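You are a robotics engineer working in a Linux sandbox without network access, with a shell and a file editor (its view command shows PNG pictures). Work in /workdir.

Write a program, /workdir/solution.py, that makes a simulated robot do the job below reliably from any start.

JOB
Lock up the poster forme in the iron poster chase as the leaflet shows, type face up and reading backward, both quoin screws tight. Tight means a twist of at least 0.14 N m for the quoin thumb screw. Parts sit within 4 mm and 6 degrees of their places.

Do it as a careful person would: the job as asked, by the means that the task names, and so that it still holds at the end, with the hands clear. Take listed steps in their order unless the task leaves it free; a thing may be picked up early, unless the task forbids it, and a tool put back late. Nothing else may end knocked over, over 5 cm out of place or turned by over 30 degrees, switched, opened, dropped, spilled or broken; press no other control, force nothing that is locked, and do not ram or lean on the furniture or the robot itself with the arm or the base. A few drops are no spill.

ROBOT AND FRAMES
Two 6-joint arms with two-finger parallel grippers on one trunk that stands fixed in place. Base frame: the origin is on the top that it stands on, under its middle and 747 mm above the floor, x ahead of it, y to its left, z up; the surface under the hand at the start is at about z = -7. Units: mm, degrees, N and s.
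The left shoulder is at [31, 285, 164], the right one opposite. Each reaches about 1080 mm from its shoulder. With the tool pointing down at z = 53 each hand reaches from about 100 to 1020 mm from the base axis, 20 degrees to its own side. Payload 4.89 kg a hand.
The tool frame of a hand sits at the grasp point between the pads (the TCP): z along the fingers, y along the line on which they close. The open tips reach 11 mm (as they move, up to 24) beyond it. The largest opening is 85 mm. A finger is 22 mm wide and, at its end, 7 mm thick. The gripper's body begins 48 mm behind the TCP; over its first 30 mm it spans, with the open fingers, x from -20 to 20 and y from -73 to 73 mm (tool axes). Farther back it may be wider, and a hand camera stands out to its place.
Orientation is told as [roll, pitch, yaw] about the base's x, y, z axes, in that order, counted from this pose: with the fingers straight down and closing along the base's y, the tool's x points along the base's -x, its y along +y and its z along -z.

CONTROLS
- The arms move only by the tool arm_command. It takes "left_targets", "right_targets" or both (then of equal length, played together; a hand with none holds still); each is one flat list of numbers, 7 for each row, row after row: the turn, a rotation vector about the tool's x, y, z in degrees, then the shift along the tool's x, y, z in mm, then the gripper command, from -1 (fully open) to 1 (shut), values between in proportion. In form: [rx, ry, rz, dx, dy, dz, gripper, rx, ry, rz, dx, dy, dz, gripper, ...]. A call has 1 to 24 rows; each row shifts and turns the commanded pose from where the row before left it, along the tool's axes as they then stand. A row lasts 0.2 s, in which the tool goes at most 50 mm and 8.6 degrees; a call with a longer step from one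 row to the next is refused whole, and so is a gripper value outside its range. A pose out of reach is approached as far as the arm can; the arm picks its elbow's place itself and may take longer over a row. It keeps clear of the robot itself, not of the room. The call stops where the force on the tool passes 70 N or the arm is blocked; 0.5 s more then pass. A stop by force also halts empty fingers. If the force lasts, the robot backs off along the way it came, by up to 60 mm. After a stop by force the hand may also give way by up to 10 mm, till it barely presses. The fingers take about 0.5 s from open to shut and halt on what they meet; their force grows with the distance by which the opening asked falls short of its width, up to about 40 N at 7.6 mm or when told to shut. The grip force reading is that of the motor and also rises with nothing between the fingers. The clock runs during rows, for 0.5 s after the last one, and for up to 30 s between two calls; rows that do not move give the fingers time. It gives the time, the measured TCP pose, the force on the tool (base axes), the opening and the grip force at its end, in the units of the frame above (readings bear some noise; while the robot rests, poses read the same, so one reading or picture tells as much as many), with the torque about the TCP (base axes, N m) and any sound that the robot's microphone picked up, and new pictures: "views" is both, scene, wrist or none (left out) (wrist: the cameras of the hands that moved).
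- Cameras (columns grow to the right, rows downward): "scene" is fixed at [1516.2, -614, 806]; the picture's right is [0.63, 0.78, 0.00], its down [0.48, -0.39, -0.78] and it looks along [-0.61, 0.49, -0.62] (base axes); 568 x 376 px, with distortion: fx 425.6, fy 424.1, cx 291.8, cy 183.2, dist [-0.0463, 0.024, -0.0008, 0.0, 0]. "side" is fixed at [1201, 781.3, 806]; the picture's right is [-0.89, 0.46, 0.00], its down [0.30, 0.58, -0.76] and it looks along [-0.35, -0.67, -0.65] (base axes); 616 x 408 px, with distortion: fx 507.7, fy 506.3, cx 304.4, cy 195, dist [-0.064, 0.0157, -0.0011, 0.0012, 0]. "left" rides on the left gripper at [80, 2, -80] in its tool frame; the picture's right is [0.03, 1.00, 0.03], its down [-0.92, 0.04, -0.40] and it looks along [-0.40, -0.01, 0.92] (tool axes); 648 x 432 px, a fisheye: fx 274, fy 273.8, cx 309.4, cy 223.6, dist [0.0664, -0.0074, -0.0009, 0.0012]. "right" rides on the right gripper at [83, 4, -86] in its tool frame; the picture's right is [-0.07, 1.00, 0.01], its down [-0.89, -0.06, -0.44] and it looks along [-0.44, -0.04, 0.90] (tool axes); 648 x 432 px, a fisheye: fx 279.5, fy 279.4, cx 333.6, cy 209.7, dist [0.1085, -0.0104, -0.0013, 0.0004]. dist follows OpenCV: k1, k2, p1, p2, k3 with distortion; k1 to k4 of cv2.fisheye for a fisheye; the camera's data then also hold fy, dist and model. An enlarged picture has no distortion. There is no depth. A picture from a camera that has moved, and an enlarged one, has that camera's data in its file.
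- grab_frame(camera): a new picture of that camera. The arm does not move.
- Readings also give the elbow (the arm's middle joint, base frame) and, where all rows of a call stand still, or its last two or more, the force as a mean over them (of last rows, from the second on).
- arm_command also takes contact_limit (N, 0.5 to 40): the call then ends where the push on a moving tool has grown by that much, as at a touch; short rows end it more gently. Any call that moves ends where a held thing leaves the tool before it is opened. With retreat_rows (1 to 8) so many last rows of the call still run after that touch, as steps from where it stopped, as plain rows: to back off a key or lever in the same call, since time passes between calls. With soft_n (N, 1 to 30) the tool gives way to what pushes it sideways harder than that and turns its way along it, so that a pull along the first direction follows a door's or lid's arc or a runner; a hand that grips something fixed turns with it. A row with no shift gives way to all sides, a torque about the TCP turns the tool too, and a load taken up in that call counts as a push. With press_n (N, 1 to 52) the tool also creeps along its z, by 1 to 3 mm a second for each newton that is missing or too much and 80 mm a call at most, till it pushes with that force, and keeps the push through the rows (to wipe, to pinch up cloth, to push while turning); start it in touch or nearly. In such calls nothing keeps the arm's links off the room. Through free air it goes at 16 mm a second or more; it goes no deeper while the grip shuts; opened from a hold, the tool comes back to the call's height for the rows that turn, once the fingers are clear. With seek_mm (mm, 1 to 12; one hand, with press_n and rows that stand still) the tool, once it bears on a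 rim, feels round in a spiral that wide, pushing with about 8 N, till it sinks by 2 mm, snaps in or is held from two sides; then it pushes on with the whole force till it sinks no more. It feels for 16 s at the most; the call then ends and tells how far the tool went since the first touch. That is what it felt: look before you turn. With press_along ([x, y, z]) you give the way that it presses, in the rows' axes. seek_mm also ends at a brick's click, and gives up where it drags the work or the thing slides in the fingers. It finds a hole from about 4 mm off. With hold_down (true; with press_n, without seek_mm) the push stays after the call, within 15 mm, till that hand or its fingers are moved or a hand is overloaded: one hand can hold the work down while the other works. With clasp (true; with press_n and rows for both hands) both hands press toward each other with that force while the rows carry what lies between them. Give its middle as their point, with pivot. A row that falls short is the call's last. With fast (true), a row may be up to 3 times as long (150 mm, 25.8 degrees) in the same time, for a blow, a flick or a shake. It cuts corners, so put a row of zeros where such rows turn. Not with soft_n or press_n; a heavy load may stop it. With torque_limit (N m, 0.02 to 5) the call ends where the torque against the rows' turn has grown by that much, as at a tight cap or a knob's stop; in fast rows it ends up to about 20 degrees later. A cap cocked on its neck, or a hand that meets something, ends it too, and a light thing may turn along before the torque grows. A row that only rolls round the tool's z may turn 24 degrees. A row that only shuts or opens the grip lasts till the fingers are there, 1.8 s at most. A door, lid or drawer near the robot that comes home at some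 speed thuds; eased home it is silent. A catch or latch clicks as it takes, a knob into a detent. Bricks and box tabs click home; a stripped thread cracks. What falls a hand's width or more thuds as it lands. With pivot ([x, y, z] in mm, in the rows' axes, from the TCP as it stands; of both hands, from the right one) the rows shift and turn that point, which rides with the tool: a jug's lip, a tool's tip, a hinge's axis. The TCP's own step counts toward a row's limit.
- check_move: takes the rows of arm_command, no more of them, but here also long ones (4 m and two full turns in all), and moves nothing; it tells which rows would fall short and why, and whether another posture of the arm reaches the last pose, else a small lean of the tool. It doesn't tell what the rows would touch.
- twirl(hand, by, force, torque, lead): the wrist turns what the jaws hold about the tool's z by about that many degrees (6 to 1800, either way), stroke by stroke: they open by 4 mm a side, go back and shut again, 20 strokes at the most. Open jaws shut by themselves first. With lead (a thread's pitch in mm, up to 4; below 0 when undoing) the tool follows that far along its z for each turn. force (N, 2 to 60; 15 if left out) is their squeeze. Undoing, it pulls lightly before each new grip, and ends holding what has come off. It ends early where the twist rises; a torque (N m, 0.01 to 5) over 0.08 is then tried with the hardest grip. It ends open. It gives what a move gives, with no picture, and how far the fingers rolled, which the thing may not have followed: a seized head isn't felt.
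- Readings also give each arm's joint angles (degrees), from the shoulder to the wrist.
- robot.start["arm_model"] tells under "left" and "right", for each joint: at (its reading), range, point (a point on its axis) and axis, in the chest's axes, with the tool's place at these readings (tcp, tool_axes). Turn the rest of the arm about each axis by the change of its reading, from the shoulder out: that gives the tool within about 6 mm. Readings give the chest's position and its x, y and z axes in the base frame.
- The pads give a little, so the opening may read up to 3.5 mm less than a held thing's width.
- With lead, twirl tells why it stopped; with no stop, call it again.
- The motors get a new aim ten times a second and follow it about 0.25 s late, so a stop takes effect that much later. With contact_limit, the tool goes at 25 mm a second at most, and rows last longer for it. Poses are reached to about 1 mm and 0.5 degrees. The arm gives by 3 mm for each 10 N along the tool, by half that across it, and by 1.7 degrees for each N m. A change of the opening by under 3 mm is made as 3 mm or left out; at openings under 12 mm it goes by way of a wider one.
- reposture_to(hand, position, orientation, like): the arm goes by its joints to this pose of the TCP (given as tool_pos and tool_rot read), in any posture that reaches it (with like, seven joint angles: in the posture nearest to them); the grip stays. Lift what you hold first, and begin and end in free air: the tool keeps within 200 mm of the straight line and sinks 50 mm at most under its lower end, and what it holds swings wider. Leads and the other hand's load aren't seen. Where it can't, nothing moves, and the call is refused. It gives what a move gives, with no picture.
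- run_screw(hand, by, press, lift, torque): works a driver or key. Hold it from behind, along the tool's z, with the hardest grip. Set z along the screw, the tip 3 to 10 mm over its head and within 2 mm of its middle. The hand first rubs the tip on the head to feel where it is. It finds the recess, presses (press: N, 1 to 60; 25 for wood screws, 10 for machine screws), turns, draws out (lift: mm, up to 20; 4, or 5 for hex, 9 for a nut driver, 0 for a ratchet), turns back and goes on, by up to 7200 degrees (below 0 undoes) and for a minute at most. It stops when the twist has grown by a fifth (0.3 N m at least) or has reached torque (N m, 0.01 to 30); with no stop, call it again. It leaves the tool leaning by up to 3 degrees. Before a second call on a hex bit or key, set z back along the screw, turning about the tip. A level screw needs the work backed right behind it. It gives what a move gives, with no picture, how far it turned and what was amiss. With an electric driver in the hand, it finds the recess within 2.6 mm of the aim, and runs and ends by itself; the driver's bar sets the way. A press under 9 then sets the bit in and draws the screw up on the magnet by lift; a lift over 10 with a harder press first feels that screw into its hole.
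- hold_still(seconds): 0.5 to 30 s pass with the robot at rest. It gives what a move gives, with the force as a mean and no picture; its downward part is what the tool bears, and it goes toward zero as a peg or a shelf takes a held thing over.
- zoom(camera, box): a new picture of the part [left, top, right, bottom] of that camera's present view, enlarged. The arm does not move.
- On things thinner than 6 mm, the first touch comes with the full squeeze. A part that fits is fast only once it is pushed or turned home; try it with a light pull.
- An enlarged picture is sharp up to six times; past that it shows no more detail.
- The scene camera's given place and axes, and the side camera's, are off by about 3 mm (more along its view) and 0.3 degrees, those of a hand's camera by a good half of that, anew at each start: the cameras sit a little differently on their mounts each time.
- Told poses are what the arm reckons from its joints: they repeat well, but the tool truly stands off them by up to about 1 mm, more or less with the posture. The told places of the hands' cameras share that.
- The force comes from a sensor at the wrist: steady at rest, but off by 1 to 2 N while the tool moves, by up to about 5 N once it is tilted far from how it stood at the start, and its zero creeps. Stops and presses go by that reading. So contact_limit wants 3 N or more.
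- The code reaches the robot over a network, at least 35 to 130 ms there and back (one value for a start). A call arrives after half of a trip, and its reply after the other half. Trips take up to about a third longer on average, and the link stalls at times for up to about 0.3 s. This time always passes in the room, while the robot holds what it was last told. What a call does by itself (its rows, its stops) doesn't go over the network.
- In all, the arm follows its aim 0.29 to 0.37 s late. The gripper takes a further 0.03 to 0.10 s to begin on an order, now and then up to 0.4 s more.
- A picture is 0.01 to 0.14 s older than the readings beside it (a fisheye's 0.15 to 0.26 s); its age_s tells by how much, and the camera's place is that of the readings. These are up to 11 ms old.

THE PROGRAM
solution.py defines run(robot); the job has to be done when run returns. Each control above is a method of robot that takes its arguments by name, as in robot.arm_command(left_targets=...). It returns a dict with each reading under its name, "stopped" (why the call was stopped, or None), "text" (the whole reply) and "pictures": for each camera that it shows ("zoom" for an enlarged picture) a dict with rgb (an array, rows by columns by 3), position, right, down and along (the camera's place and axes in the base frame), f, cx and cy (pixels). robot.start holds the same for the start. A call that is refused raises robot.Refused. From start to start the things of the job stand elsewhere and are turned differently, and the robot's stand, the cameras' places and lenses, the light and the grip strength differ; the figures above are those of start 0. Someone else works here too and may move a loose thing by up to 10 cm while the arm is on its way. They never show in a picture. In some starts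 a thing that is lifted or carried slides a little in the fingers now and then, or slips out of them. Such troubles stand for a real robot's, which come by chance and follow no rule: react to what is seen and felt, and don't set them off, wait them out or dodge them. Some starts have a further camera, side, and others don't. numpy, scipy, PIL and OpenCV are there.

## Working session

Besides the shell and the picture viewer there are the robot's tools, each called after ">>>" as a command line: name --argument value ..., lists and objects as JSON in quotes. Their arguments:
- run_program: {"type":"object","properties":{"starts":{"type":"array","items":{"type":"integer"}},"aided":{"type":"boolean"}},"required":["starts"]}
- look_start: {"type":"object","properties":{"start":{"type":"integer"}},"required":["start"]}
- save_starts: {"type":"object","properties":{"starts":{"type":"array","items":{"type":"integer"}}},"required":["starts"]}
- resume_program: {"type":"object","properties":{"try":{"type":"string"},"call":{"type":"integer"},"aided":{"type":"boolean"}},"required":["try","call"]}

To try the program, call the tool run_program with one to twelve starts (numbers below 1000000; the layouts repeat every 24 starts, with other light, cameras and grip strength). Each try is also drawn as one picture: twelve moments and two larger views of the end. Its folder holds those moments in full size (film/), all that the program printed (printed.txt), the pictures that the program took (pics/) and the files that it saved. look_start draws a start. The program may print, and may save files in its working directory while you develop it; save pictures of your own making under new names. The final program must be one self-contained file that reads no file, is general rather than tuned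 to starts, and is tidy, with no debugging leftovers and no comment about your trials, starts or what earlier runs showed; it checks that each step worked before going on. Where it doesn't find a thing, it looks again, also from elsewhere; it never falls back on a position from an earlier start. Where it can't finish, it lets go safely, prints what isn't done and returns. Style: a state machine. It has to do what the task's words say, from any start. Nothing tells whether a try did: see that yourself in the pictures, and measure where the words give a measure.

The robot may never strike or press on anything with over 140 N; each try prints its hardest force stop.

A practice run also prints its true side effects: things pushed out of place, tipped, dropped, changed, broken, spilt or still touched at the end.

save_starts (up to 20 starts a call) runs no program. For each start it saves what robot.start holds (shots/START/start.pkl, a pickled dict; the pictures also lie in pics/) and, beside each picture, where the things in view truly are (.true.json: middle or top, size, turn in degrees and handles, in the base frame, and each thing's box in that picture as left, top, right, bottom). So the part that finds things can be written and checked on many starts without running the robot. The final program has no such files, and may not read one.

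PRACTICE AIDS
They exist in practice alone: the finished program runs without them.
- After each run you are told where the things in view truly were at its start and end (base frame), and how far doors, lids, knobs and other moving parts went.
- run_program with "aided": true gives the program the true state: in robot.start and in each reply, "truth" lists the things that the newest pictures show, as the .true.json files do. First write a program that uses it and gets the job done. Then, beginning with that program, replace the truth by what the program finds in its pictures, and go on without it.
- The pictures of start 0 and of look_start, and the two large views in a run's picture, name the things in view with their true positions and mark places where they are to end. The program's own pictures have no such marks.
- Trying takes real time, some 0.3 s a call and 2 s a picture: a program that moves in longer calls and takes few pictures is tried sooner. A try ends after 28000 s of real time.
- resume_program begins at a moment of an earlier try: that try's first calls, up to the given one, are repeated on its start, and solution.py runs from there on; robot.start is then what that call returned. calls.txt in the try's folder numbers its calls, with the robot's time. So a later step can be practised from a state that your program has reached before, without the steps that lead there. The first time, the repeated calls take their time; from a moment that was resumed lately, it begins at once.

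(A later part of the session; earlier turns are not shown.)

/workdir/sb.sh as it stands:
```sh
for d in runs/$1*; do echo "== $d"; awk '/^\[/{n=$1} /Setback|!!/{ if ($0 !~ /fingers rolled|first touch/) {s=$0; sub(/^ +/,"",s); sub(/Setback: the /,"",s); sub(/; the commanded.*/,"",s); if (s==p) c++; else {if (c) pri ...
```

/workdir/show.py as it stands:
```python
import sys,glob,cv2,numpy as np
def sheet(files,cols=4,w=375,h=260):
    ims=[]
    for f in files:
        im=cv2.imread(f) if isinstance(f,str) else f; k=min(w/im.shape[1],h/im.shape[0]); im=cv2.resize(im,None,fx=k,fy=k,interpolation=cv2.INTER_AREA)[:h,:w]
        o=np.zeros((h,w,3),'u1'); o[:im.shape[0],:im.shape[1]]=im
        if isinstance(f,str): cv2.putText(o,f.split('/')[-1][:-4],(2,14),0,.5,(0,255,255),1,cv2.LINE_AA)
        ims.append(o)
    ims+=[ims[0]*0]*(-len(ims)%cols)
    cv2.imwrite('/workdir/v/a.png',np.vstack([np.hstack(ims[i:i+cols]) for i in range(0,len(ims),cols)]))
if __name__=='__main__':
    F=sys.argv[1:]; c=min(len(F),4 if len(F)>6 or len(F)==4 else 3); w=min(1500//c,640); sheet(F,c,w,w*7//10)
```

>>> run_program --starts '[228,229,230,232,233,234,236,237,238,239,244,247]'

```text
start 228: the program ran to its end; ended at 1984 s after 1039 calls; force stops 0; side effects: none; picture: runs/042_start228/film.png
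truly, at the start (base frame, mm): poster letter p middle [682.0, -136.0, 5.0], turned -136.0 degrees; poster letter r middle [966.0, -192.0, 5.0], turned 152.0 degrees; poster letter i middle [769.0, -133.0, 5.0], turned 114.0 degrees; poster letter n middle [861.0, -150.0, 5.0], turned -114.0 degrees; poster letter t middle [953.0, 109.0, 5.0], turned -97.0 degrees; poster letter s middle [757.0, -335.0, 5.0], turned 77.0 degrees; poster letter a middle [685.0, -328.0, 5.0], turned -164.0 degrees; poster letter l middle [780.0, -238.0, 5.0], turned 35.0 degrees; poster letter e middle [1046.0, -246.0, 5.0], turned 8.0 degrees; beech furniture stick middle [814.0, 558.0, 1.0], turned -10.0 degrees; beech furniture stick middle [771.0, 250.0, 1.0], turned 29.0 degrees; brass rule middle [952.0, 12.0, 5.0], turned 123.0 degrees; red side stick middle [727.0, -470.0, 1.0], turned 141.0 degrees; steel quoin middle [970.0, 270.0, 5.0], turned -107.0 degrees; steel quoin middle [690.0, 277.0, 5.0], turned 75.0 degrees; quoin thumb screw middle [692.0, 421.0, 6.0], turned 94.0 degrees
truly, at the end (base frame, mm): poster letter p middle [728.0, 57.0, 17.0], turned 88.0 degrees; poster letter r middle [727.0, 26.0, 17.0], turned 88.0 degrees; poster letter i middle [726.0, 1.0, 17.0], turned -92.0 degrees; poster letter n middle [725.0, -24.0, 17.0], turned 88.0 degrees; poster letter t middle [724.0, -56.0, 17.0], turned 88.0 degrees; poster letter s middle [791.0, 53.0, 17.0], turned 88.0 degrees; poster letter a middle [790.0, 14.0, 17.0], turned 88.0 degrees; poster letter l middle [789.0, -22.0, 17.0], turned 88.0 degrees; poster letter e middle [788.0, -56.0, 17.0], turned 88.0 degrees; beech furniture stick middle [824.0, -2.0, 13.0], turned -92.0 degrees; beech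 furniture stick middle [691.0, 2.0, 13.0], turned 88.0 degrees; brass rule middle [758.0, 0.0, 17.0], turned 88.0 degrees; red side stick middle [771.0, 82.0, 13.0], turned 177.0 degrees; steel quoin middle [844.0, -3.0, 17.0], turned -93.0 degrees; steel quoin middle [771.0, 100.0, 17.0], turned -3.0 degrees; quoin thumb screw middle [844.0, -3.0, 29.0], turned 4.0 degrees
locked {1: 3}

start 229: the program ran to its end; ended at 2040 s after 1100 calls; force stops 0; side effects: none; picture: runs/042_start229/film.png
truly, at the start (base frame, mm): poster letter p middle [856.0, -563.0, 7.0], turned 129.0 degrees; poster letter r middle [741.0, -281.0, 7.0], turned 124.0 degrees; poster letter i middle [672.0, -278.0, 7.0], turned 166.0 degrees; poster letter n middle [880.0, -357.0, 7.0], turned 96.0 degrees; poster letter t middle [952.0, -412.0, 7.0], turned -13.0 degrees; poster letter s middle [814.0, -235.0, 7.0], turned -6.0 degrees; poster letter a middle [951.0, -171.0, 7.0], turned -148.0 degrees; poster letter l middle [923.0, -285.0, 7.0], turned -49.0 degrees; poster letter e middle [973.0, -66.0, 7.0], turned -44.0 degrees; beech furniture stick middle [702.0, 409.0, 4.0], turned -93.0 degrees; beech furniture stick middle [698.0, 212.0, 4.0], turned 102.0 degrees; brass rule middle [932.0, 432.0, 7.0], turned -76.0 degrees; red side stick middle [1028.0, 105.0, 4.0], turned -70.0 degrees; steel quoin middle [874.0, 214.0, 8.0], turned 88.0 degrees; steel quoin middle [773.0, -433.0, 8.0], turned -170.0 degrees; quoin thumb screw middle [741.0, 104.0, 9.0], turned -145.0 degrees
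truly, at the end (base frame, mm): poster letter p middle [736.0, 2.0, 19.0], turned 91.0 degrees; poster letter r middle [737.0, -29.0, 19.0], turned 91.0 degrees; poster letter i middle [738.0, -53.0, 19.0], turned 91.0 degrees; poster letter n middle [738.0, -77.0, 19.0], turned 91.0 degrees; poster letter t middle [739.0, -108.0, 19.0], turned 91.0 degrees; poster letter s middle [798.0, 2.0, 19.0], turned 91.0 degrees; poster letter a middle [799.0, -36.0, 19.0], turned 91.0 degrees; poster letter l middle [800.0, -72.0, 19.0], turned 91.0 degrees; poster letter e middle [801.0, -105.0, 19.0], turned 91.0 degrees; beech furniture stick middle [704.0, -53.0, 16.0], turned -89.0 degrees; beech furniture stick middle [833.0, -50.0, 16.0], turned -89.0 degrees; brass rule middle [769.0, -52.0, 19.0], turned 91.0 degrees; red side stick middle [777.0, 27.0, 16.0], turned -179.0 degrees; steel quoin middle [777.0, 46.0, 20.0], turned -180.0 degrees; steel quoin middle [853.0, -50.0, 20.0], turned -90.0 degrees; quoin thumb screw middle [777.0, 46.0, 31.0], turned 90.0 degrees
locked {7: 2, 11: 2, 13: 2}

start 230: the program ran to its end; ended at 2542 s after 1464 calls; force stops 0; side effects: none; picture: runs/042_start230/film.png
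truly, at the start (base frame, mm): poster letter p middle [661.0, -225.0, 7.0], turned -35.0 degrees; poster letter r middle [761.0, -461.0, 7.0], turned -154.0 degrees; poster letter i middle [836.0, -371.0, 7.0], turned -48.0 degrees; poster letter n middle [732.0, -253.0, 7.0], turned -18.0 degrees; poster letter t middle [828.0, -230.0, 7.0], turned -31.0 degrees; poster letter s middle [954.0, -60.0, 7.0], turned 92.0 degrees; poster letter a middle [694.0, -326.0, 7.0], turned 79.0 degrees; poster letter l middle [837.0, -507.0, 7.0], turned 38.0 degrees; poster letter e middle [1002.0, -202.0, 7.0], turned -43.0 degrees; beech furniture stick middle [941.0, 43.0, 3.0], turned -58.0 degrees; beech furniture stick middle [701.0, 419.0, 3.0], turned 50.0 degrees; brass rule middle [787.0, 207.0, 7.0], turned 119.0 degrees; red side stick middle [709.0, 187.0, 3.0], turned -87.0 degrees; steel quoin middle [982.0, 163.0, 7.0], turned 0.0 degrees; steel quoin middle [679.0, -506.0, 7.0], turned 91.0 degrees; quoin thumb screw middle [665.0, 308.0, 9.0], turned -171.0 degrees
truly, at the end (base frame, mm): poster letter p middle [712.0, -16.0, 19.0], turned 88.0 degrees; poster letter r middle [712.0, -46.0, 19.0], turned 88.0 degrees; poster letter i middle [711.0, -69.0, 19.0], turned 88.0 degrees; poster letter n middle [710.0, -94.0, 19.0], turned 88.0 degrees; poster letter t middle [709.0, -125.0, 19.0], turned 88.0 degrees; poster letter s middle [774.0, -19.0, 19.0], turned 88.0 degrees; poster letter a middle [773.0, -57.0, 19.0], turned 88.0 degrees; poster letter l middle [772.0, -92.0, 19.0], turned 88.0 degrees; poster letter e middle [771.0, -125.0, 19.0], turned 88.0 degrees; beech furniture stick middle [806.0, -72.0, 15.0], turned -92.0 degrees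; beech furniture stick middle [677.0, -68.0, 15.0], turned 88.0 degrees; brass rule middle [742.0, -70.0, 19.0], turned 88.0 degrees; red side stick middle [755.0, 7.0, 15.0], turned 178.0 degrees; steel quoin middle [755.0, 27.0, 19.0], turned 178.0 degrees; steel quoin middle [825.0, -73.0, 19.0], turned -93.0 degrees; quoin thumb screw middle [755.0, 27.0, 31.0], turned -47.0 degrees
locked {1: 2, 3: 2, 6: 7, 7: 3}

start 232: the program ran to its end; ended at 641 s after 372 calls; force stops 0; side effects: none; picture: runs/042_start232/film.png
truly, at the start (base frame, mm): poster letter p middle [824.0, -277.0, 9.0], turned -179.0 degrees; poster letter r middle [665.0, -299.0, 9.0], turned -157.0 degrees; poster letter i middle [1027.0, -257.0, 9.0], turned -24.0 degrees; poster letter n middle [579.0, -42.0, 9.0], turned -110.0 degrees; poster letter t middle [835.0, -383.0, 9.0], turned 115.0 degrees; poster letter s middle [792.0, -209.0, 9.0], turned 20.0 degrees; poster letter a middle [906.0, -450.0, 9.0], turned -7.0 degrees; poster letter l middle [922.0, -209.0, 9.0], turned 169.0 degrees; poster letter e middle [672.0, -379.0, 9.0], turned 4.0 degrees; beech furniture stick middle [951.0, 117.0, 5.0], turned 51.0 degrees; beech furniture stick middle [778.0, 199.0, 5.0], turned 54.0 degrees; brass rule middle [702.0, 464.0, 9.0], turned -121.0 degrees; red side stick middle [680.0, 201.0, 5.0], turned 95.0 degrees; steel quoin middle [997.0, 372.0, 9.0], turned -35.0 degrees; steel quoin middle [742.0, -524.0, 9.0], turned 4.0 degrees; quoin thumb screw middle [876.0, 278.0, 11.0], turned -5.0 degrees
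truly, at the end (base frame, mm): poster letter p middle [725.0, 14.0, 20.0], turned 89.0 degrees; poster letter r middle [725.0, -16.0, 20.0], turned 89.0 degrees; poster letter i middle [724.0, -39.0, 20.0], turned -91.0 degrees; poster letter n middle [724.0, -63.0, 20.0], turned 89.0 degrees; poster letter t middle [724.0, -92.0, 20.0], turned 89.0 degrees; poster letter s middle [792.0, -209.0, 9.0], turned 20.0 degrees; poster letter a middle [906.0, -450.0, 9.0], turned -7.0 degrees; poster letter l middle [922.0, -209.0, 9.0], turned 169.0 degrees; poster letter e middle [672.0, -379.0, 9.0], turned 4.0 degrees; beech furniture stick middle [951.0, 117.0, 5.0], turned 51.0 degrees; beech furniture stick middle [692.0, -38.0, 17.0], turned -91.0 degrees; brass rule middle [702.0, 464.0, 9.0], turned -121.0 degrees; red side stick middle [768.0, 213.0, 5.0], turned 89.0 degrees; steel quoin middle [997.0, 372.0, 9.0], turned -35.0 degrees; steel quoin middle [742.0, -524.0, 9.0], turned 4.0 degrees; quoin thumb screw middle [876.0, 278.0, 11.0], turned -5.0 degrees
Not done: the rule is not in its place {6: 19}

start 233: the program ran to its end; ended at 2225 s after 1625 calls; force stops 0; side effects: none; picture: runs/042_start233/film.png
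truly, at the start (base frame, mm): poster letter p middle [933.0, -464.0, 2.0], turned -50.0 degrees; poster letter r middle [975.0, -355.0, 2.0], turned -25.0 degrees; poster letter i middle [982.0, -160.0, 2.0], turned -161.0 degrees; poster letter n middle [857.0, -360.0, 2.0], turned 134.0 degrees; poster letter t middle [782.0, -603.0, 2.0], turned -127.0 degrees; poster letter s middle [674.0, -423.0, 2.0], turned -136.0 degrees; poster letter a middle [740.0, -314.0, 2.0], turned 16.0 degrees; poster letter l middle [664.0, -331.0, 2.0], turned -24.0 degrees; poster letter e middle [785.0, -458.0, 2.0], turned -63.0 degrees; beech furniture stick middle [938.0, 179.0, -1.0], turned 72.0 degrees; beech furniture stick middle [1021.0, 1.0, -1.0], turned -124.0 degrees; brass rule middle [709.0, 126.0, 2.0], turned 107.0 degrees; red side stick middle [649.0, 134.0, -1.0], turned 89.0 degrees; steel quoin middle [827.0, 111.0, 3.0], turned 84.0 degrees; steel quoin middle [743.0, -517.0, 3.0], turned 179.0 degrees; quoin thumb screw middle [961.0, 376.0, 4.0], turned 42.0 degrees
truly, at the end (base frame, mm): poster letter p middle [700.0, -79.0, 15.0], turned 89.0 degrees; poster letter r middle [699.0, -112.0, 15.0], turned 89.0 degrees; poster letter i middle [699.0, -137.0, 15.0], turned -91.0 degrees; poster letter n middle [699.0, -163.0, 15.0], turned 89.0 degrees; poster letter t middle [698.0, -196.0, 15.0], turned 89.0 degrees; poster letter s middle [674.0, -423.0, 2.0], turned -136.0 degrees; poster letter a middle [740.0, -314.0, 2.0], turned 16.0 degrees; poster letter l middle [765.0, -160.0, 15.0], turned 89.0 degrees; poster letter e middle [764.0, -194.0, 15.0], turned 89.0 degrees; beech furniture stick middle [664.0, -136.0, 11.0], turned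 89.0 degrees; beech furniture stick middle [957.0, -119.0, -1.0], turned -119.0 degrees; brass rule middle [732.0, -137.0, 15.0], turned 89.0 degrees; red side stick middle [720.0, 143.0, -1.0], turned 30.0 degrees; steel quoin middle [827.0, 111.0, 3.0], turned 84.0 degrees; steel quoin middle [743.0, -517.0, 3.0], turned 179.0 degrees; quoin thumb screw middle [961.0, 376.0, 4.0], turned 42.0 degrees
Not done: the letter L is not in its place {8: 18}

start 234: the program ran to its end; ended at 1827 s after 1009 calls; force stops 0; side effects: none; picture: runs/042_start234/film.png
truly, at the start (base frame, mm): poster letter p middle [917.0, -360.0, 5.0], turned -31.0 degrees; poster letter r middle [807.0, -342.0, 5.0], turned -51.0 degrees; poster letter i middle [941.0, -430.0, 5.0], turned 170.0 degrees; poster letter n middle [888.0, -281.0, 5.0], turned 83.0 degrees; poster letter t middle [721.0, -510.0, 5.0], turned -58.0 degrees; poster letter s middle [731.0, -262.0, 5.0], turned -150.0 degrees; poster letter a middle [801.0, -244.0, 5.0], turned -21.0 degrees; poster letter l middle [949.0, -127.0, 5.0], turned -20.0 degrees; poster letter e middle [663.0, -269.0, 5.0], turned -86.0 degrees; beech furniture stick middle [747.0, 184.0, 2.0], turned 77.0 degrees; beech furniture stick middle [901.0, 87.0, 2.0], turned -83.0 degrees; brass rule middle [808.0, 209.0, 5.0], turned 101.0 degrees; red side stick middle [704.0, 214.0, 2.0], turned 86.0 degrees; steel quoin middle [830.0, 515.0, 6.0], turned 159.0 degrees; steel quoin middle [807.0, -164.0, 6.0], turned -18.0 degrees; quoin thumb screw middle [963.0, 68.0, 7.0], turned -157.0 degrees
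truly, at the end (base frame, mm): poster letter p middle [735.0, 33.0, 17.0], turned 87.0 degrees; poster letter r middle [733.0, 4.0, 17.0], turned 87.0 degrees; poster letter i middle [732.0, -19.0, 17.0], turned -93.0 degrees; poster letter n middle [731.0, -42.0, 17.0], turned 87.0 degrees; poster letter t middle [729.0, -71.0, 17.0], turned 87.0 degrees; poster letter s middle [793.0, 27.0, 17.0], turned 86.0 degrees; poster letter a middle [791.0, -8.0, 17.0], turned 86.0 degrees; poster letter l middle [789.0, -42.0, 17.0], turned 86.0 degrees; poster letter e middle [787.0, -72.0, 17.0], turned 86.0 degrees; beech furniture stick middle [701.0, -17.0, 13.0], turned -93.0 degrees; beech furniture stick middle [821.0, -24.0, 13.0], turned -94.0 degrees; brass rule middle [761.0, -20.0, 17.0], turned -94.0 degrees; red side stick middle [776.0, 54.0, 13.0], turned -4.0 degrees; steel quoin middle [776.0, 71.0, 17.0], turned -4.0 degrees; steel quoin middle [840.0, -25.0, 17.0], turned 85.0 degrees; quoin thumb screw middle [776.0, 71.0, 28.0], turned 53.0 degrees
locked {7: 3}

start 236: the program ran to its end; ended at 1995 s after 1054 calls; force stops 0; side effects: none; picture: runs/042_start236/film.png
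truly, at the start (base frame, mm): poster letter p middle [877.0, -322.0, 11.0], turned 139.0 degrees; poster letter r middle [1031.0, -125.0, 11.0], turned -119.0 degrees; poster letter i middle [663.0, -343.0, 11.0], turned 45.0 degrees; poster letter n middle [861.0, -214.0, 11.0], turned 106.0 degrees; poster letter t middle [766.0, -175.0, 11.0], turned -3.0 degrees; poster letter s middle [681.0, -229.0, 11.0], turned -125.0 degrees; poster letter a middle [994.0, -47.0, 11.0], turned 98.0 degrees; poster letter l middle [801.0, -340.0, 11.0], turned -162.0 degrees; poster letter e middle [798.0, -269.0, 11.0], turned -95.0 degrees; beech furniture stick middle [840.0, 215.0, 7.0], turned 84.0 degrees; beech furniture stick middle [1015.0, 272.0, 7.0], turned -148.0 degrees; brass rule middle [959.0, 137.0, 11.0], turned -62.0 degrees; red side stick middle [785.0, 234.0, 7.0], turned 78.0 degrees; steel quoin middle [889.0, 533.0, 11.0], turned 10.0 degrees; steel quoin middle [862.0, -452.0, 11.0], turned 7.0 degrees; quoin thumb screw middle [942.0, 370.0, 13.0], turned -128.0 degrees
truly, at the end (base frame, mm): poster letter p middle [748.0, 40.0, 22.0], turned 85.0 degrees; poster letter r middle [746.0, 10.0, 22.0], turned 85.0 degrees; poster letter i middle [744.0, -13.0, 22.0], turned 85.0 degrees; poster letter n middle [742.0, -37.0, 22.0], turned 85.0 degrees; poster letter t middle [739.0, -67.0, 22.0], turned 85.0 degrees; poster letter s middle [808.0, 33.0, 22.0], turned 85.0 degrees; poster letter a middle [805.0, -4.0, 22.0], turned 85.0 degrees; poster letter l middle [802.0, -38.0, 22.0], turned 85.0 degrees; poster letter e middle [799.0, -70.0, 22.0], turned 85.0 degrees; beech furniture stick middle [711.0, -10.0, 19.0], turned -95.0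 degrees; beech furniture stick middle [836.0, -21.0, 19.0], turned -95.0 degrees; brass rule middle [774.0, -15.0, 22.0], turned -95.0 degrees; red side stick middle [791.0, 60.0, 19.0], turned -5.0 degrees; steel quoin middle [795.0, 78.0, 23.0], turned -6.0 degrees; steel quoin middle [855.0, -23.0, 23.0], turned -96.0 degrees; quoin thumb screw middle [795.0, 78.0, 34.0], turned 109.0 degrees
locked {1: 2, 7: 2}

start 237: the program ran to its end; ended at 2127 s after 1167 calls; force stops 0; side effects: none; picture: runs/042_start237/film.png
truly, at the start (base frame, mm): poster letter p middle [1072.0, -89.0, 6.0], turned -85.0 degrees; poster letter r middle [755.0, -176.0, 6.0], turned 26.0 degrees; poster letter i middle [999.0, -101.0, 6.0], turned 68.0 degrees; poster letter n middle [739.0, -435.0, 6.0], turned 49.0 degrees; poster letter t middle [911.0, -373.0, 6.0], turned -62.0 degrees; poster letter s middle [950.0, -33.0, 6.0], turned 70.0 degrees; poster letter a middle [786.0, -84.0, 6.0], turned -99.0 degrees; poster letter l middle [906.0, -111.0, 6.0], turned 139.0 degrees; poster letter e middle [729.0, -270.0, 6.0], turned 74.0 degrees; beech furniture stick middle [759.0, 356.0, 2.0], turned -89.0 degrees; beech furniture stick middle [974.0, 78.0, 2.0], turned -85.0 degrees; brass rule middle [802.0, 285.0, 6.0], turned 87.0 degrees; red side stick middle [697.0, 464.0, 2.0], turned 98.0 degrees; steel quoin middle [877.0, 294.0, 6.0], turned -93.0 degrees; steel quoin middle [841.0, -283.0, 6.0], turned -34.0 degrees; quoin thumb screw middle [847.0, 393.0, 7.0], turned -158.0 degrees
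truly, at the end (base frame, mm): poster letter p middle [745.0, 105.0, 17.0], turned 92.0 degrees; poster letter r middle [745.0, 77.0, 17.0], turned 92.0 degrees; poster letter i middle [746.0, 55.0, 17.0], turned 92.0 degrees; poster letter n middle [747.0, 32.0, 17.0], turned 92.0 degrees; poster letter t middle [748.0, 3.0, 17.0], turned 92.0 degrees; poster letter s middle [928.0, -64.0, 6.0], turned 51.0 degrees; poster letter a middle [786.0, -84.0, 6.0], turned -99.0 degrees; poster letter l middle [906.0, -111.0, 6.0], turned 139.0 degrees; poster letter e middle [807.0, 34.0, 17.0], turned 83.0 degrees; beech furniture stick middle [715.0, 54.0, 13.0], turned -88.0 degrees; beech furniture stick middle [940.0, -133.0, 2.0], turned -120.0 degrees; brass rule middle [775.0, 56.0, 17.0], turned 92.0 degrees; red side stick middle [740.0, -135.0, 2.0], turned -88.0 degrees; steel quoin middle [855.0, 285.0, 6.0], turned -103.0 degrees; steel quoin middle [841.0, -283.0, 6.0], turned -34.0 degrees; quoin thumb screw middle [847.0, 393.0, 7.0], turned -158.0 degrees
Not done: the letter E is not in its place {1: 5, 7: 18}

start 238: the program ran to its end; ended at 1899 s after 1067 calls; force stops 0; side effects: none; picture: runs/042_start238/film.png
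truly, at the start (base frame, mm): poster letter p middle [1009.0, -110.0, 7.0], turned -154.0 degrees; poster letter r middle [700.0, -276.0, 7.0], turned 16.0 degrees; poster letter i middle [752.0, -514.0, 7.0], turned -174.0 degrees; poster letter n middle [901.0, -359.0, 7.0], turned -112.0 degrees; poster letter t middle [967.0, -513.0, 7.0], turned 166.0 degrees; poster letter s middle [1011.0, -255.0, 7.0], turned 79.0 degrees; poster letter a middle [798.0, -269.0, 7.0], turned 75.0 degrees; poster letter l middle [961.0, -378.0, 7.0], turned 4.0 degrees; poster letter e middle [993.0, -193.0, 7.0], turned -18.0 degrees; beech furniture stick middle [843.0, 139.0, 3.0], turned -92.0 degrees; beech furniture stick middle [682.0, 134.0, 3.0], turned -89.0 degrees; brass rule middle [1027.0, 299.0, 7.0], turned -75.0 degrees; red side stick middle [742.0, 189.0, 3.0], turned -105.0 degrees; steel quoin middle [790.0, 434.0, 7.0], turned 144.0 degrees; steel quoin middle [808.0, -408.0, 7.0], turned -69.0 degrees; quoin thumb screw middle [872.0, 244.0, 9.0], turned 167.0 degrees
truly, at the end (base frame, mm): poster letter p middle [758.0, -50.0, 18.0], turned 92.0 degrees; poster letter r middle [759.0, -79.0, 18.0], turned 92.0 degrees; poster letter i middle [759.0, -101.0, 18.0], turned -88.0 degrees; poster letter n middle [760.0, -125.0, 18.0], turned 92.0 degrees; poster letter t middle [761.0, -154.0, 18.0], turned 92.0 degrees; poster letter s middle [817.0, -49.0, 18.0], turned 92.0 degrees; poster letter a middle [818.0, -85.0, 18.0], turned 92.0 degrees; poster letter l middle [819.0, -118.0, 18.0], turned 92.0 degrees; poster letter e middle [820.0, -150.0, 18.0], turned 92.0 degrees; beech furniture stick middle [728.0, -102.0, 15.0], turned 92.0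 degrees; beech furniture stick middle [850.0, -98.0, 15.0], turned -88.0 degrees; brass rule middle [789.0, -100.0, 18.0], turned -88.0 degrees; red side stick middle [796.0, -25.0, 15.0], turned 2.0 degrees; steel quoin middle [795.0, -8.0, 19.0], turned -179.0 degrees; steel quoin middle [868.0, -98.0, 19.0], turned 91.0 degrees; quoin thumb screw middle [795.0, -8.0, 30.0], turned 164.0 degrees
locked {1: 5}

start 239: the program ran to its end; ended at 2442 s after 1215 calls; force stops 0; side effects: none; picture: runs/042_start239/film.png
truly, at the start (base frame, mm): poster letter p middle [929.0, -56.0, 11.0], turned -112.0 degrees; poster letter r middle [792.0, -218.0, 11.0], turned 49.0 degrees; poster letter i middle [897.0, -371.0, 11.0], turned -94.0 degrees; poster letter n middle [866.0, -192.0, 11.0], turned -80.0 degrees; poster letter t middle [702.0, -509.0, 11.0], turned -91.0 degrees; poster letter s middle [870.0, -527.0, 11.0], turned 31.0 degrees; poster letter a middle [683.0, -242.0, 11.0], turned 24.0 degrees; poster letter l middle [752.0, -284.0, 11.0], turned 61.0 degrees; poster letter e middle [907.0, -276.0, 11.0], turned -78.0 degrees; beech furniture stick middle [1001.0, 111.0, 8.0], turned 109.0 degrees; beech furniture stick middle [777.0, 182.0, 8.0], turned 76.0 degrees; brass rule middle [736.0, 425.0, 11.0], turned 91.0 degrees; red side stick middle [685.0, 215.0, 8.0], turned -94.0 degrees; steel quoin middle [866.0, 154.0, 12.0], turned 84.0 degrees; steel quoin middle [686.0, -376.0, 12.0], turned -5.0 degrees; quoin thumb screw middle [895.0, 48.0, 13.0], turned 143.0 degrees
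truly, at the end (base frame, mm): poster letter p middle [723.0, -1.0, 24.0], turned 87.0 degrees; poster letter r middle [721.0, -32.0, 24.0], turned 87.0 degrees; poster letter i middle [719.0, -56.0, 24.0], turned -93.0 degrees; poster letter n middle [718.0, -81.0, 24.0], turned 87.0 degrees; poster letter t middle [716.0, -113.0, 24.0], turned 87.0 degrees; poster letter s middle [785.0, -6.0, 24.0], turned 87.0 degrees; poster letter a middle [783.0, -45.0, 24.0], turned 87.0 degrees; poster letter l middle [781.0, -81.0, 24.0], turned 87.0 degrees; poster letter e middle [779.0, -114.0, 24.0], turned 87.0 degrees; beech furniture stick middle [816.0, -61.0, 20.0], turned 87.0 degrees; beech furniture stick middle [686.0, -54.0, 20.0], turned 87.0 degrees; brass rule middle [751.0, -58.0, 24.0], turned -93.0 degrees; red side stick middle [766.0, 22.0, 20.0], turned 176.0 degrees; steel quoin middle [767.0, 40.0, 24.0], turned -4.0 degrees; steel quoin middle [836.0, -63.0, 24.0], turned 86.0 degrees; quoin thumb screw middle [836.0, -63.0, 36.0], turned 122.0 degrees
locked {7: 11, 10: 2, 16: 3}

start 244: the program ran to its end; ended at 2076 s after 1127 calls; force stops 0; side effects: none; picture: runs/042_start244/film.png
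truly, at the start (base frame, mm): poster letter p middle [647.0, -447.0, 2.0], turned -139.0 degrees; poster letter r middle [916.0, -357.0, 2.0], turned 9.0 degrees; poster letter i middle [997.0, -376.0, 2.0], turned 48.0 degrees; poster letter n middle [932.0, -49.0, 2.0], turned -152.0 degrees; poster letter t middle [799.0, -350.0, 2.0], turned -91.0 degrees; poster letter s middle [738.0, -449.0, 2.0], turned 9.0 degrees; poster letter a middle [940.0, -226.0, 2.0], turned 7.0 degrees; poster letter l middle [1054.0, -251.0, 2.0], turned -172.0 degrees; poster letter e middle [707.0, -357.0, 2.0], turned 131.0 degrees; beech furniture stick middle [865.0, 426.0, -1.0], turned -7.0 degrees; beech furniture stick middle [733.0, 161.0, -1.0], turned 86.0 degrees; brass rule middle [826.0, 146.0, 2.0], turned 83.0 degrees; red side stick middle [689.0, 176.0, -1.0], turned 82.0 degrees; steel quoin middle [958.0, 154.0, 3.0], turned 156.0 degrees; steel quoin middle [809.0, -573.0, 3.0], turned 128.0 degrees; quoin thumb screw middle [777.0, 178.0, 4.0], turned 68.0 degrees
truly, at the end (base frame, mm): poster letter p middle [716.0, -53.0, 15.0], turned 86.0 degrees; poster letter r middle [714.0, -86.0, 15.0], turned 86.0 degrees; poster letter i middle [712.0, -111.0, 15.0], turned -94.0 degrees; poster letter n middle [710.0, -137.0, 15.0], turned 86.0 degrees; poster letter t middle [708.0, -169.0, 15.0], turned 86.0 degrees; poster letter s middle [781.0, -60.0, 15.0], turned 86.0 degrees; poster letter a middle [778.0, -100.0, 15.0], turned 86.0 degrees; poster letter l middle [775.0, -137.0, 15.0], turned 86.0 degrees; poster letter e middle [773.0, -171.0, 15.0], turned 86.0 degrees; beech furniture stick middle [812.0, -118.0, 11.0], turned -94.0 degrees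; beech furniture stick middle [677.0, -108.0, 11.0], turned -94.0 degrees; brass rule middle [744.0, -113.0, 15.0], turned 86.0 degrees; red side stick middle [761.0, -31.0, 11.0], turned -4.0 degrees; steel quoin middle [763.0, -12.0, 15.0], turned -5.0 degrees; steel quoin middle [833.0, -119.0, 15.0], turned -95.0 degrees; quoin thumb screw middle [833.0, -119.0, 28.0], turned -10.0 degrees
locked {2: 13, 7: 4, 13: 2}

start 247: the program ran to its end; ended at 1900 s after 986 calls; force stops 0; side effects: none; picture: runs/042_start247/film.png
truly, at the start (base frame, mm): poster letter p middle [968.0, -447.0, 3.0], turned 77.0 degrees; poster letter r middle [892.0, -273.0, 3.0], turned 71.0 degrees; poster letter i middle [940.0, -204.0, 3.0], turned 146.0 degrees; poster letter n middle [795.0, -358.0, 3.0], turned -83.0 degrees; poster letter t middle [756.0, -433.0, 3.0], turned -68.0 degrees; poster letter s middle [733.0, -304.0, 3.0], turned 141.0 degrees; poster letter a middle [853.0, -525.0, 3.0], turned 74.0 degrees; poster letter l middle [974.0, -358.0, 3.0], turned -88.0 degrees; poster letter e middle [901.0, -380.0, 3.0], turned -95.0 degrees; beech furniture stick middle [971.0, 287.0, -1.0], turned -156.0 degrees; beech furniture stick middle [723.0, -509.0, -1.0], turned -16.0 degrees; brass rule middle [849.0, 136.0, 3.0], turned -82.0 degrees; red side stick middle [864.0, 431.0, -1.0], turned 165.0 degrees; steel quoin middle [1052.0, -30.0, 3.0], turned 27.0 degrees; steel quoin middle [707.0, 149.0, 3.0], turned 92.0 degrees; quoin thumb screw middle [908.0, 225.0, 4.0], turned -166.0 degrees
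truly, at the end (base frame, mm): poster letter p middle [751.0, -49.0, 14.0], turned 86.0 degrees; poster letter r middle [749.0, -79.0, 14.0], turned 86.0 degrees; poster letter i middle [747.0, -101.0, 14.0], turned -94.0 degrees; poster letter n middle [745.0, -124.0, 14.0], turned 86.0 degrees; poster letter t middle [743.0, -154.0, 14.0], turned 86.0 degrees; poster letter s middle [810.0, -56.0, 14.0], turned 86.0 degrees; poster letter a middle [807.0, -92.0, 14.0], turned 86.0 degrees; poster letter l middle [804.0, -125.0, 14.0], turned 86.0 degrees; poster letter e middle [802.0, -156.0, 14.0], turned 86.0 degrees; beech furniture stick middle [838.0, -108.0, 11.0], turned 86.0 degrees; beech furniture stick middle [716.0, -99.0, 11.0], turned 86.0 degrees; brass rule middle [777.0, -103.0, 14.0], turned -94.0 degrees; red side stick middle [792.0, -29.0, 11.0], turned 175.0 degrees; steel quoin middle [856.0, -109.0, 14.0], turned -95.0 degrees; steel quoin middle [794.0, -12.0, 14.0], turned 175.0 degrees; quoin thumb screw middle [794.0, -12.0, 25.0], turned 175.0 degrees
locked {7: 2}
```

```bash
cd /workdir && bash sb.sh 042 | cut -c1-170
```

```text
== runs/042_start228

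== runs/042_start229
[813] quoin does not go down into the chase.
== runs/042_start230
[110] !! 122 stopped in row 7 (right hand): the held thing left the tool
[110] letter T has slipped out of the jaws.
[220] !! 231 stopped in row 6 (right hand): the held thing left the tool
[220] letter I has slipped out of the jaws.
== runs/042_start232
[321] letter P is not where it was.
[368] Setback: no hand can get the rule to its place. x15
== runs/042_start233
[214] right arm has no room where it is to go.
== runs/042_start234

== runs/042_start236

== runs/042_start237
[448] letter N does not lie as it was thought to.
[765] left arm has no room where it is to go.
[876] letter E is hard to take where it lies. x9
== runs/042_start238
[199] letter T is not where it was.
== runs/042_start239
[465] screw was not found.
[764] !! 776 stopped in row 8 (right hand): the held thing left the tool
[764] letter S has slipped out of the jaws.
[1016] !! 1028 stopped in row 6 (left hand): the held thing left the tool
[1016] screw has slipped out of the jaws.
== runs/042_start244
[137] Setback: something is in the way of the letter N. x5
[197] letter N is not where it was.
[247] letter N lies askew in the jaws.
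[261] Setback: something is in the way of the letter N. x2
[593] !! 595 stopped in row 5 (right hand): the held thing left the tool
[593] beech stick has slipped out of the jaws.
[862] !! 873 stopped in row 12 (right hand): the held thing left the tool
[862] quoin has slipped out of the jaws.
== runs/042_start247
```

```bash
cd /workdir && cat r.sh dv.py; sed -n '/^\[29[0-9]\]/,$p' runs/042_start232/log.txt | head -50 | cut -c1-150; echo; tail -42 runs/042_start233/log.txt | cut -c1-150
```

```text
r () 
{ 
    echo "=== $1";
    awk -v a=$2 -v z=$3 '/^\[/{n=substr($1,2)+0} n>=a&&n<=z' runs/$1/log.txt | grep -v "see [A-Z] \|lead\|leant" | cut -c1-120
}
from off import *
import show
def dv(run,a,z,kinds=None,n=12,zoom=60,cols=6):
    b=world(int(run.split('start')[1]),snap(run)).bench; ims=[]
    for d in dumps(run):
        if not a<=d[1]<=z or kinds and d[3] not in kinds: continue
        sh=SHAPES[d[3]].scaled(b.scale); T=d[4]@d[5] if d[0]=='hold' else d[4]; v=d[2]
        uv=v.project(sh.hull.at(T).grown(zoom/3).points(1e3)); c=(uv.min(0)+uv.max(0))/2; h=np.ptp(uv,axis=0).max()/2; k=125/h
        im=draw(v,[(sh,T)],k); im=cv2.getRectSubPix(im,(250,250),tuple(map(float,c*k))); cv2.putText(im,f'{d[0]} {d[1]}',(2,14),0,.5,(0,255,255),1); ims.append(im)
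    show.sheet(ims[:n],cols,250,250)
if __name__=='__main__': dv(sys.argv[1],int(sys.argv[2]),int(sys.argv[3]),sys.argv[4:])

  see L 0.86 moved 0.2 4.3 0.0 at 4.3 -0.0
[1489] PUSH L t 2047.6
  pushed True open 0 6.3 4.3 F -0.2 0.9 -0.2
  see L 0.85 moved 0.0 4.3 -0.0 at 4.3 -0.0
[1498] PUSH L t 2058.9
  pushed True open 0 6.3 3.8 F -0.3 1.0 0.5
  see L 0.86 moved 0.1 4.1 0.0 at 4.1 -0.0
[1509] PUSH L t 2072.6
  pushed True open 0 6.1 4.2 F -0.1 1.0 0.4
  see L 0.86 moved -0.0 4.2 -0.0 at 4.2 0.0
[1518] PUSH L t 2084.4
  pushed True open 0 6.2 4.6 F 0.1 1.0 0.4
  see L 0.85 moved 0.1 4.2 -0.0 at 4.2 -0.0
[1528] PUSH L t 2097.8
  pushed True open 0 6.2 4.4 F -0.3 1.5 1.2
  see L 0.85 moved 0.1 4.2 -0.0 at 4.2 -0.1
[1539] PUSH L t 2111.6
  pushed True open 0 6.2 4.6 F -0.2 1.1 0.0
  see L 0.86 moved -0.2 4.3 0.0 at 4.3 0.1
[1549] PUSH L t 2124.7
  pushed True open 0 6.3 4.5 F -0.2 1.3 0.3
  see L 0.87 moved -0.0 4.2 -0.0 at 4.2 0.2
[1560] PUSH L t 2138.2
  pushed True open 0 6.2 4.3 F 0.2 0.8 0.6
  see L 0.87 moved 0.0 4.2 0.0 at 4.2 0.2
[1569] PUSH L t 2149.7
  pushed True open 0 6.2 4.4 F -0.5 1.2 0.7
  see L 0.86 moved -0.0 4.2 -0.0 at 4.2 0.2
[1579] PUSH L t 2162.5
  pushed True open 0 6.2 3.8 F -0.3 1.1 1.4
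  see L 0.85 moved -0.1 4.0 -0.0 at 4.0 0.3
[1588] PUSH L t 2174.2
  pushed True open 0 6.0 3.7 F -0.4 0.8 0.4
  see L 0.87 moved 0.1 4.2 -0.0 at 4.2 0.2
[1599] PUSH L t 2187.7
  pushed True open 0 6.2 4.0 F -0.6 1.0 0.7
  see L 0.86 moved -0.0 4.0 -0.0 at 4.0 0.3
[1610] PUSH L t 2201.1
  pushed True open 0 6.0 4.7 F -0.6 0.8 0.6
  see L 0.86 moved -0.0 4.2 0.0 at 4.2 0.4
[1620] LEAVE L t 2213.5
Not done: the letter L is not in its place; the letter A is not in its place; the letter S is not in its place; the beech stick is not in its place; t
```

```bash
cd /workdir && cat src/48_bench.py src/50_rig.py
```

```text
# ----------------------------------------------------------------------------
# What is known of the things on the bench
# ----------------------------------------------------------------------------
FORME = [["beech stick"], "TNIRP", ["rule"], "ELAS", ["beech stick"], ["quoin"]]
PLAY, WITHIN_A_PUSH = 0.1, 25.0


class Bench:
    def __init__(self):
        self.chase, self.scale = np.eye(4), 1.0
        self.cards, self.parts = [], []
        self.extent = np.empty((0, 2))
        self.step = 0  # the index of the first part that is not in its place

    @property
    def top(self):
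        return self.chase[2, 3] - self.scale * PLATE_THICKNESS

    @property
    def plate(self):
        """The room over the chase's plate."""
        return Box.standing(*self.scale * PLATE, -PLATE_THICKNESS, 60).at(self.chase)

    def lay_out(self):
        """List the parts in the leaflet's order, each with its place in the chase."""
        self.parts = []
        (left, head), rows = self.scale * INSIDE / 2 * [-1, 1], []

        def add(kind, x, y, z=0.0, yaw=0.0):
            self.parts.append(Part(kind, SHAPES[kind].scaled(self.scale), place=self.chase @ flat(x, y, z, yaw)))

        for row in FORME:
            right = left
            for kind in row:
                width, depth, _ = self.scale * SHAPES[kind].size + PLAY
                rows.append((kind, right + width / 2, head - depth / 2))
                right += width
            head -= depth
        right = left + self.scale * SHAPES["rule"].size[0] + 4 * PLAY
        stick = self.scale * SHAPES["side stick"].size[1]
        bosses = [(rows[-1][1] + 1.2, (head + depth - self.scale * INSIDE[1] / 2) / 2), ((right + stick - left) / 2, 0)]
        for entry in rows[:-1]:
            add(*entry)
        add("side stick", right + stick / 2, 0, yaw=90)
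        add("quoin", *bosses[0])
        add("quoin", *bosses[1], yaw=90)
        for boss in bosses:
            add("screw", *boss, self.scale * BOSS_TOP)
        self.parts.append(Part("block", SHAPES["block"].scaled(self.scale)))

    @property
    def steps(self):
        return [part for part in self.parts if part.place is not None]

    def locks(self):
        """For the foot and the side: the stick, the quoin behind it and the quoin's screw."""
        return [self.steps[-6::2], self.steps[-5::2]]

    def screens(self):
        return [one.solids[0] for one in self.cards]

    def tall(self):
        """The cards, with room at their sides, and their struts; the leaflet needs room above it too."""
        boxes = []
        for face, _, *struts in (one.solids for one in self.cards):
            extra = 13.5 * Z * (face.pose[:3, 2] @ self.chase[:3, 1] > 0)
            boxes += [Box(face.pose @ shift(extra), face.half + extra + 12 * Y), *struts]
        return boxes

    def fixtures(self):
        """The chase, the cards' feet, and the space behind the cards, where other work lies."""
        behind = Box.between([-450, 335, -20], [450, 650, 150])
        feet = [one.solids[1].at(shift(Z * (self.top + 2 - one.solids[1].pose[2, 3]))) for one in self.cards]
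        return [*(box.at(self.chase) for box in (*CHASE.scaled(self.scale).solids, behind)), *feet]

    def note_extent(self):
        """The bench's top reaches at least as far as things have been seen to lie on it."""
        boxes = [CHASE.solids[-1].at(self.chase), *(one.solids[1] for one in self.cards)]
        corners = [box.points(1e4)[:, :2] for box in (*boxes, *(part.hull for part in self.lying()))]
        corners = np.vstack([self.extent, *corners])
        self.extent = np.array([corners.min(0), corners.max(0)])

    def supports(self, points):
        """Which points are known to lie over the bench."""
        return ((points[..., :2] > self.extent[0]) & (points[..., :2] < self.extent[1])).all(-1)

    def in_chase(self, points):
        return (np.abs(carry(inverse(self.chase), points)[..., :2]) < self.scale * INSIDE / 2).all(-1)

    def ground(self, points):
        """The height of the bench, the chase's bed or the type that is set, under each point."""
        heights = np.where(self.in_chase(points), self.chase[2, 3], self.top)
        for part in self.lying(self.parts[self.step:]):
            if part.kind in (*GLYPHS, "rule"):
                over = part.hull.grown(1e3 * Z).distance(points) < 2
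                heights = np.where(over, part.pose[2, 3] + part.shape.size[2], heights)
        return heights

    def settled(self, part, pose):
        """The pose in which a part comes to lie when it is let go."""
        part = Part(part.kind, part.shape, pose)
        stand = pose @ inverse(part.rest)
        return flat(*part.middle[:2], self.ground(part.middle), heading(stand[:, 0])) @ part.rest

    def neighbours(self, part):
        return [box.grown(-0.7) for box in self.low([part]) if box.distance(part.middle) < 110]

    def shows(self, view, part, share=0.3):
        """Whether enough of a part's top is in sight."""
        top = part.shape.at(part.rest).upper_half().points
        return view.sees(carry(part.pose @ inverse(part.rest), top)).mean() > share

    def confirm(self, views, part, play):
        """Refine a part's pose by the views, or forget it if they don't bear it out."""
        rest, near = part.rest, self.neighbours(part)
        score, pose = weigh(views, part, rest, part.pose @ inverse(rest), play, near)
        guesses = [(0, 8), (0, 15)]
        if part.shape.size[0] > 100 and not self.in_chase(part.middle):
            guesses += [(lengthwise, 12) for lengthwise in range(-96, 97, 24) if lengthwise]
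        for lengthwise, wider in guesses:
            if score < CLEAR:
                rival, moved = weigh(views, part, rest, part.pose @ shift(X * lengthwise) @ inverse(rest), wider, near)
                if rival > max(score + 0.05, BELIEVABLE) + 0.07 * bool(lengthwise):
                    score, pose = rival, moved
        dump('see',views[-1],part,part.pose,[(b.pose,b.half) for b in near])#D
        if part.kind == "screw" and not part.near_place(20, 3):
            rival, tipped = weigh_screw(views, part, pose, (pose @ inverse(rest))[2, 3], near)
            if rival > max(score + 0.07, CLEAR - 0.09):
                score, pose = rival, tipped
        if part.kind in ("N", "S") and not self.in_chase(part.middle):
            rival, spun = weigh(views, part, rest, pose @ inverse(rest) @ turn(Z * 180), 1, near)
            part.lead += score - rival
            print('  lead',f([score,rival,part.lead],2))#D
            if part.lead < 0:
                score, pose, part.lead = rival, spun, -part.lead
        print('  see',part.kind,f(score,2),'moved',f((pose-part.pose)[:2,3]),f(turn_between(part.pose,pose)[2]),'at',f(carry(inverse(part.place),pose[:3,3])[:2]) if part.place is not None else '')#D
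        if not look_alike(views, part, pose, score, self.parts, near) and score > BELIEVABLE - 0.1:
            part.pose = pose
        else:
            part.forget()
        return part.pose is not None

    def take_stock(self, views, spot, held):
        """Check the parts that the views show round a spot, and look there for those that are lost."""
        for part in self.lying(held):
            clear = [view for view in views if self.shows(view, part, 0.9)]
            if clear and not self.in_chase(part.middle) and norm(part.middle - spot) < 170:
                self.confirm(clear, part, 5)
        for _, quoin, screw in self.locks():
            if screw.pose is None and quoin.near_place(15, 6):
                seats = (quoin.pose @ shift(Z * self.scale * (BOSS_TOP - depth)) for depth in (FREE_DEPTH, 10, STEM))
                score, pose = max((weigh(views, screw, np.eye(4), seat) for seat in seats), key=first)
                screw.pose = pose if score > CLEAR else None
        chart = Chart(views, spot - 230, spot + 230, 1.5)
        identify(chart, self.parts, self.top, self.low(held), FACES)
        bed = self.chase[2, 3]
        taken = [box for box in self.low(held) if box.pose[2, 3] > bed]
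        identify(chart, self.parts, bed, taken, FACES, self.in_chase(chart.points(bed)))
        chart = Chart(views, spot - 170, spot + 170, 1.5)
        for part in self.steps:
            if part.pose is None and part.last_seen is not None and len(views) > 1:
                part.pose = find_perched(chart, part, self.top, self.low(held))

    def check_forme(self, views):
        """Refine the poses of the parts in the chase; two views also show if one rides on its neighbours."""
        for part in self.lying():
            if self.in_chase(part.middle) and self.confirm(views, part, 3) and len(views) > 1 and part.kind != "screw":
                near, rest = self.neighbours(part), part.rest
                level = weigh(views, part, rest, part.pose @ inverse(rest), 1, near)[0]
                score, pose = weigh_perched(views, part, part.pose, 5, near)
                if score>level+0.06 and abs(pose[2,3]-part.pose[2,3])>2: print('  rides?',part.kind,f([level,score],2),f(pose[2,3]-part.pose[2,3]),f(norm(views[0].eye-views[1].eye),0))#D
                if score > max(level + 0.1, CLEAR) and pose[2, 3] > part.pose[2, 3] + 5:
                    part.pose = pose

    def lying(self, without=()):
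        return [part for part in self.parts if part.pose is not None and part not in without]

    def loose(self, without=()):
        """The parts of the forme that have not been brought to their places yet."""
        done = [part for index, part in enumerate(self.steps)
                if part.near_place(WITHIN_A_PUSH if index <= self.step else 6, 8)]
        return [part for part in self.lying([*without, *done]) if part.place is not None]

    def crowding(self, part):
        """The loose parts round this one, the nearest first."""
        distances = {other: part.hull.distance(other.hull.points(10)).min() for other in self.loose([part])}
        return [other for other in sorted(distances, key=distances.get) if distances[other] < 110]

    def low(self, without=()):
        return [*self.fixtures(), *(box for part in self.lying(without) for box in part.boxes())]


# ----------------------------------------------------------------------------
# Both arms and the cameras at the bench: getting about and taking pictures
# ----------------------------------------------------------------------------
def ball_points(centre, radius):
    return centre + radius * np.array([toward(yaw) for yaw in range(0, 360, 30)])


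def surroundings(part, pose):
    """What a close picture of a part takes in; a screw's is wider, so that its knurls don't show."""
    box = part.shape.hull.at(pose)
    return np.vstack([box.grown(12).points(1e3), ball_points(box.pose[:3, 3], 130 if part.kind == "screw" else 70)])


class Rig:
    def __init__(self, robot, bench):
        self.robot, self.bench = robot, bench
        readings = dict(robot.start)
        self.arms = [Arm(robot, name, readings) for name in ("right", "left")]
        self.fixed = [name for name in ("scene", "side") if name in robot.start["pictures"]]

    def other(self, arm):
        return self.arms[arm is self.arms[0]]

    def space(self, arm, without=()):
        """The room that this arm has while the other one is parked."""
        other = self.other(arm)
        return Space(arm.linkage, [TRUNK, *self.bench.tall()], self.bench.low([arm.held, *without]), self.bench.top,
                     other.balls(PARKED))

    def make_sure_of_room(self, arm, poses):
        if self.space(arm).arm_room(arm.linkage.postures(poses), arm.asked).min() < -3:
            raise Setback(f"the {arm.name} arm has no room where it is to go")

    def go(self, arm, pose, opening=None):
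        """Take the hand through free air to a pose; the other arm makes way first."""
        arm.asked = arm.asked if opening is None else opening
        self.make_sure_of_room(arm, pose)
        other = self.other(arm)
        if norm((other.posture - PARKED) * EFFORT) > 30:
            self.drive(other, PARKED)
        self.drive(arm, arm.linkage.postures(pose)[0])

    def drive(self, arm, posture):
        """Take an arm to a posture, past the other one as it stands."""
        other, opening = self.other(arm), max(arm.opening, arm.asked)
        space = replace(self.space(arm), other=other.balls(other.posture))
        routes = (space.route(arm.posture, posture, opening, arm.load, effort) for effort in (1, 2, 3))
        route = next((route for route in routes if route is not None), None)
        if route is None:
            raise Setback(f"the {arm.name} arm has no free way")
        stopped = arm.travel(route)
        if stopped:
            raise Setback(f"the {arm.name} arm was stopped: {stopped}", 4)

    def viewpoints(self, arm, centre, distance, without=()):
        """Poses from which the hand's camera sees a point, and how good each is (lower is better)."""
        out = unit((centre - arm.linkage.shoulder) * [1, 1, 0])
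        sight = arm.mount[:3, 3] + distance * unit(Z - 0.2 * X)
        choices = lattice([0, 8, 16, 24, 32, 40, -12, -24, -36], range(0, 360, 15)).reshape(-1, 2)
        poses = np.array([shift(centre) @ turn(np.cross(out, Z) * tilt) @ turn(Z * yaw) @ DOWN @ shift(-sight)
                          for tilt, yaw in choices])
        space, postures, opening = self.space(arm, without), arm.linkage.postures(poses), max(arm.opening, 0)
        free = space.arm_room(postures, opening) > 12
        free[free] = space.tip_room(poses[free], [*fingers(opening), *arm.load]) > 10
        eyes = (poses @ arm.mount)[:, :3, 3]
        for box in space.tall:
            free &= ~box.grown(12).hides(centre + 15 * Z, eyes) | (box.distance(centre + 15 * Z) < 22)
        slant = np.degrees(np.arccos(unit(eyes - centre)[:, 2]))
        costs = np.abs(choices[:, 0]) / 2 + slant + norm((postures - arm.posture) * EFFORT) / 40 + awkwardness(postures)
        return poses[free], costs[free]

    def zoom(self, camera, whole, points):
        """An enlarged picture of those of the points that lie in the camera's whole view."""
        pixels = whole.project(np.reshape(points, (-1, 3)))
        middle = np.clip((pixels.min(0) + pixels.max(0)) / 2, 25, whole.size - 25)
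        half = np.maximum(np.ptp(pixels, axis=0) / 2, 24)
        box = [*np.maximum(middle - half, 0), *np.minimum(middle + half, whole.size - 1)]
        return self.arms[0].call("zoom", camera=camera, box=[int(side) for side in box])["pictures"]["zoom"]

    def look(self, arm, points, at_load=False):
        """An enlarged picture of the points from where the hand is."""
        arm.play([arm.pose])
        arm.lens.pose = arm.pose @ arm.mount
        view = arm.view(self.zoom(arm.name, arm.lens, points))
        view.screens += [*self.bench.screens(), *(box.grown(2).at(arm.pose) for box in arm.load if not at_load)]
        return view

    def look_around(self, arm):
        """The whole view of a hand's camera."""
        arm.play([arm.pose])
        view = arm.view(arm.call("grab_frame", camera=arm.name)["pictures"][arm.name])
        view.screens += self.bench.screens()
        return view

    def visit(self, centre, radius, distance, arms=None, shun=()):
        """Take a hand over a point for a picture, away from the eyes of the views to shun; None if it can't be."""
        offers = []
        for arm in arms or self.arms:
            for stretch in (1, 1.25, 1.6, 2.1, 2.8, 0.8):
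                for pose, cost in zip(*self.viewpoints(arm, centre, stretch * distance)):
                    likeness = sum(max(0, 110 - norm((pose @ arm.mount)[:3, 3] - view.eye)) for view in shun)
                    offers.append((cost + 45 * abs(np.log(stretch)) + likeness, arm, pose))
        if not offers:
            return None
        _, arm, pose = min(offers, key=lambda offer: offer[0])
        self.go(arm, pose)
        return self.look(arm, ball_points(centre, radius))
```

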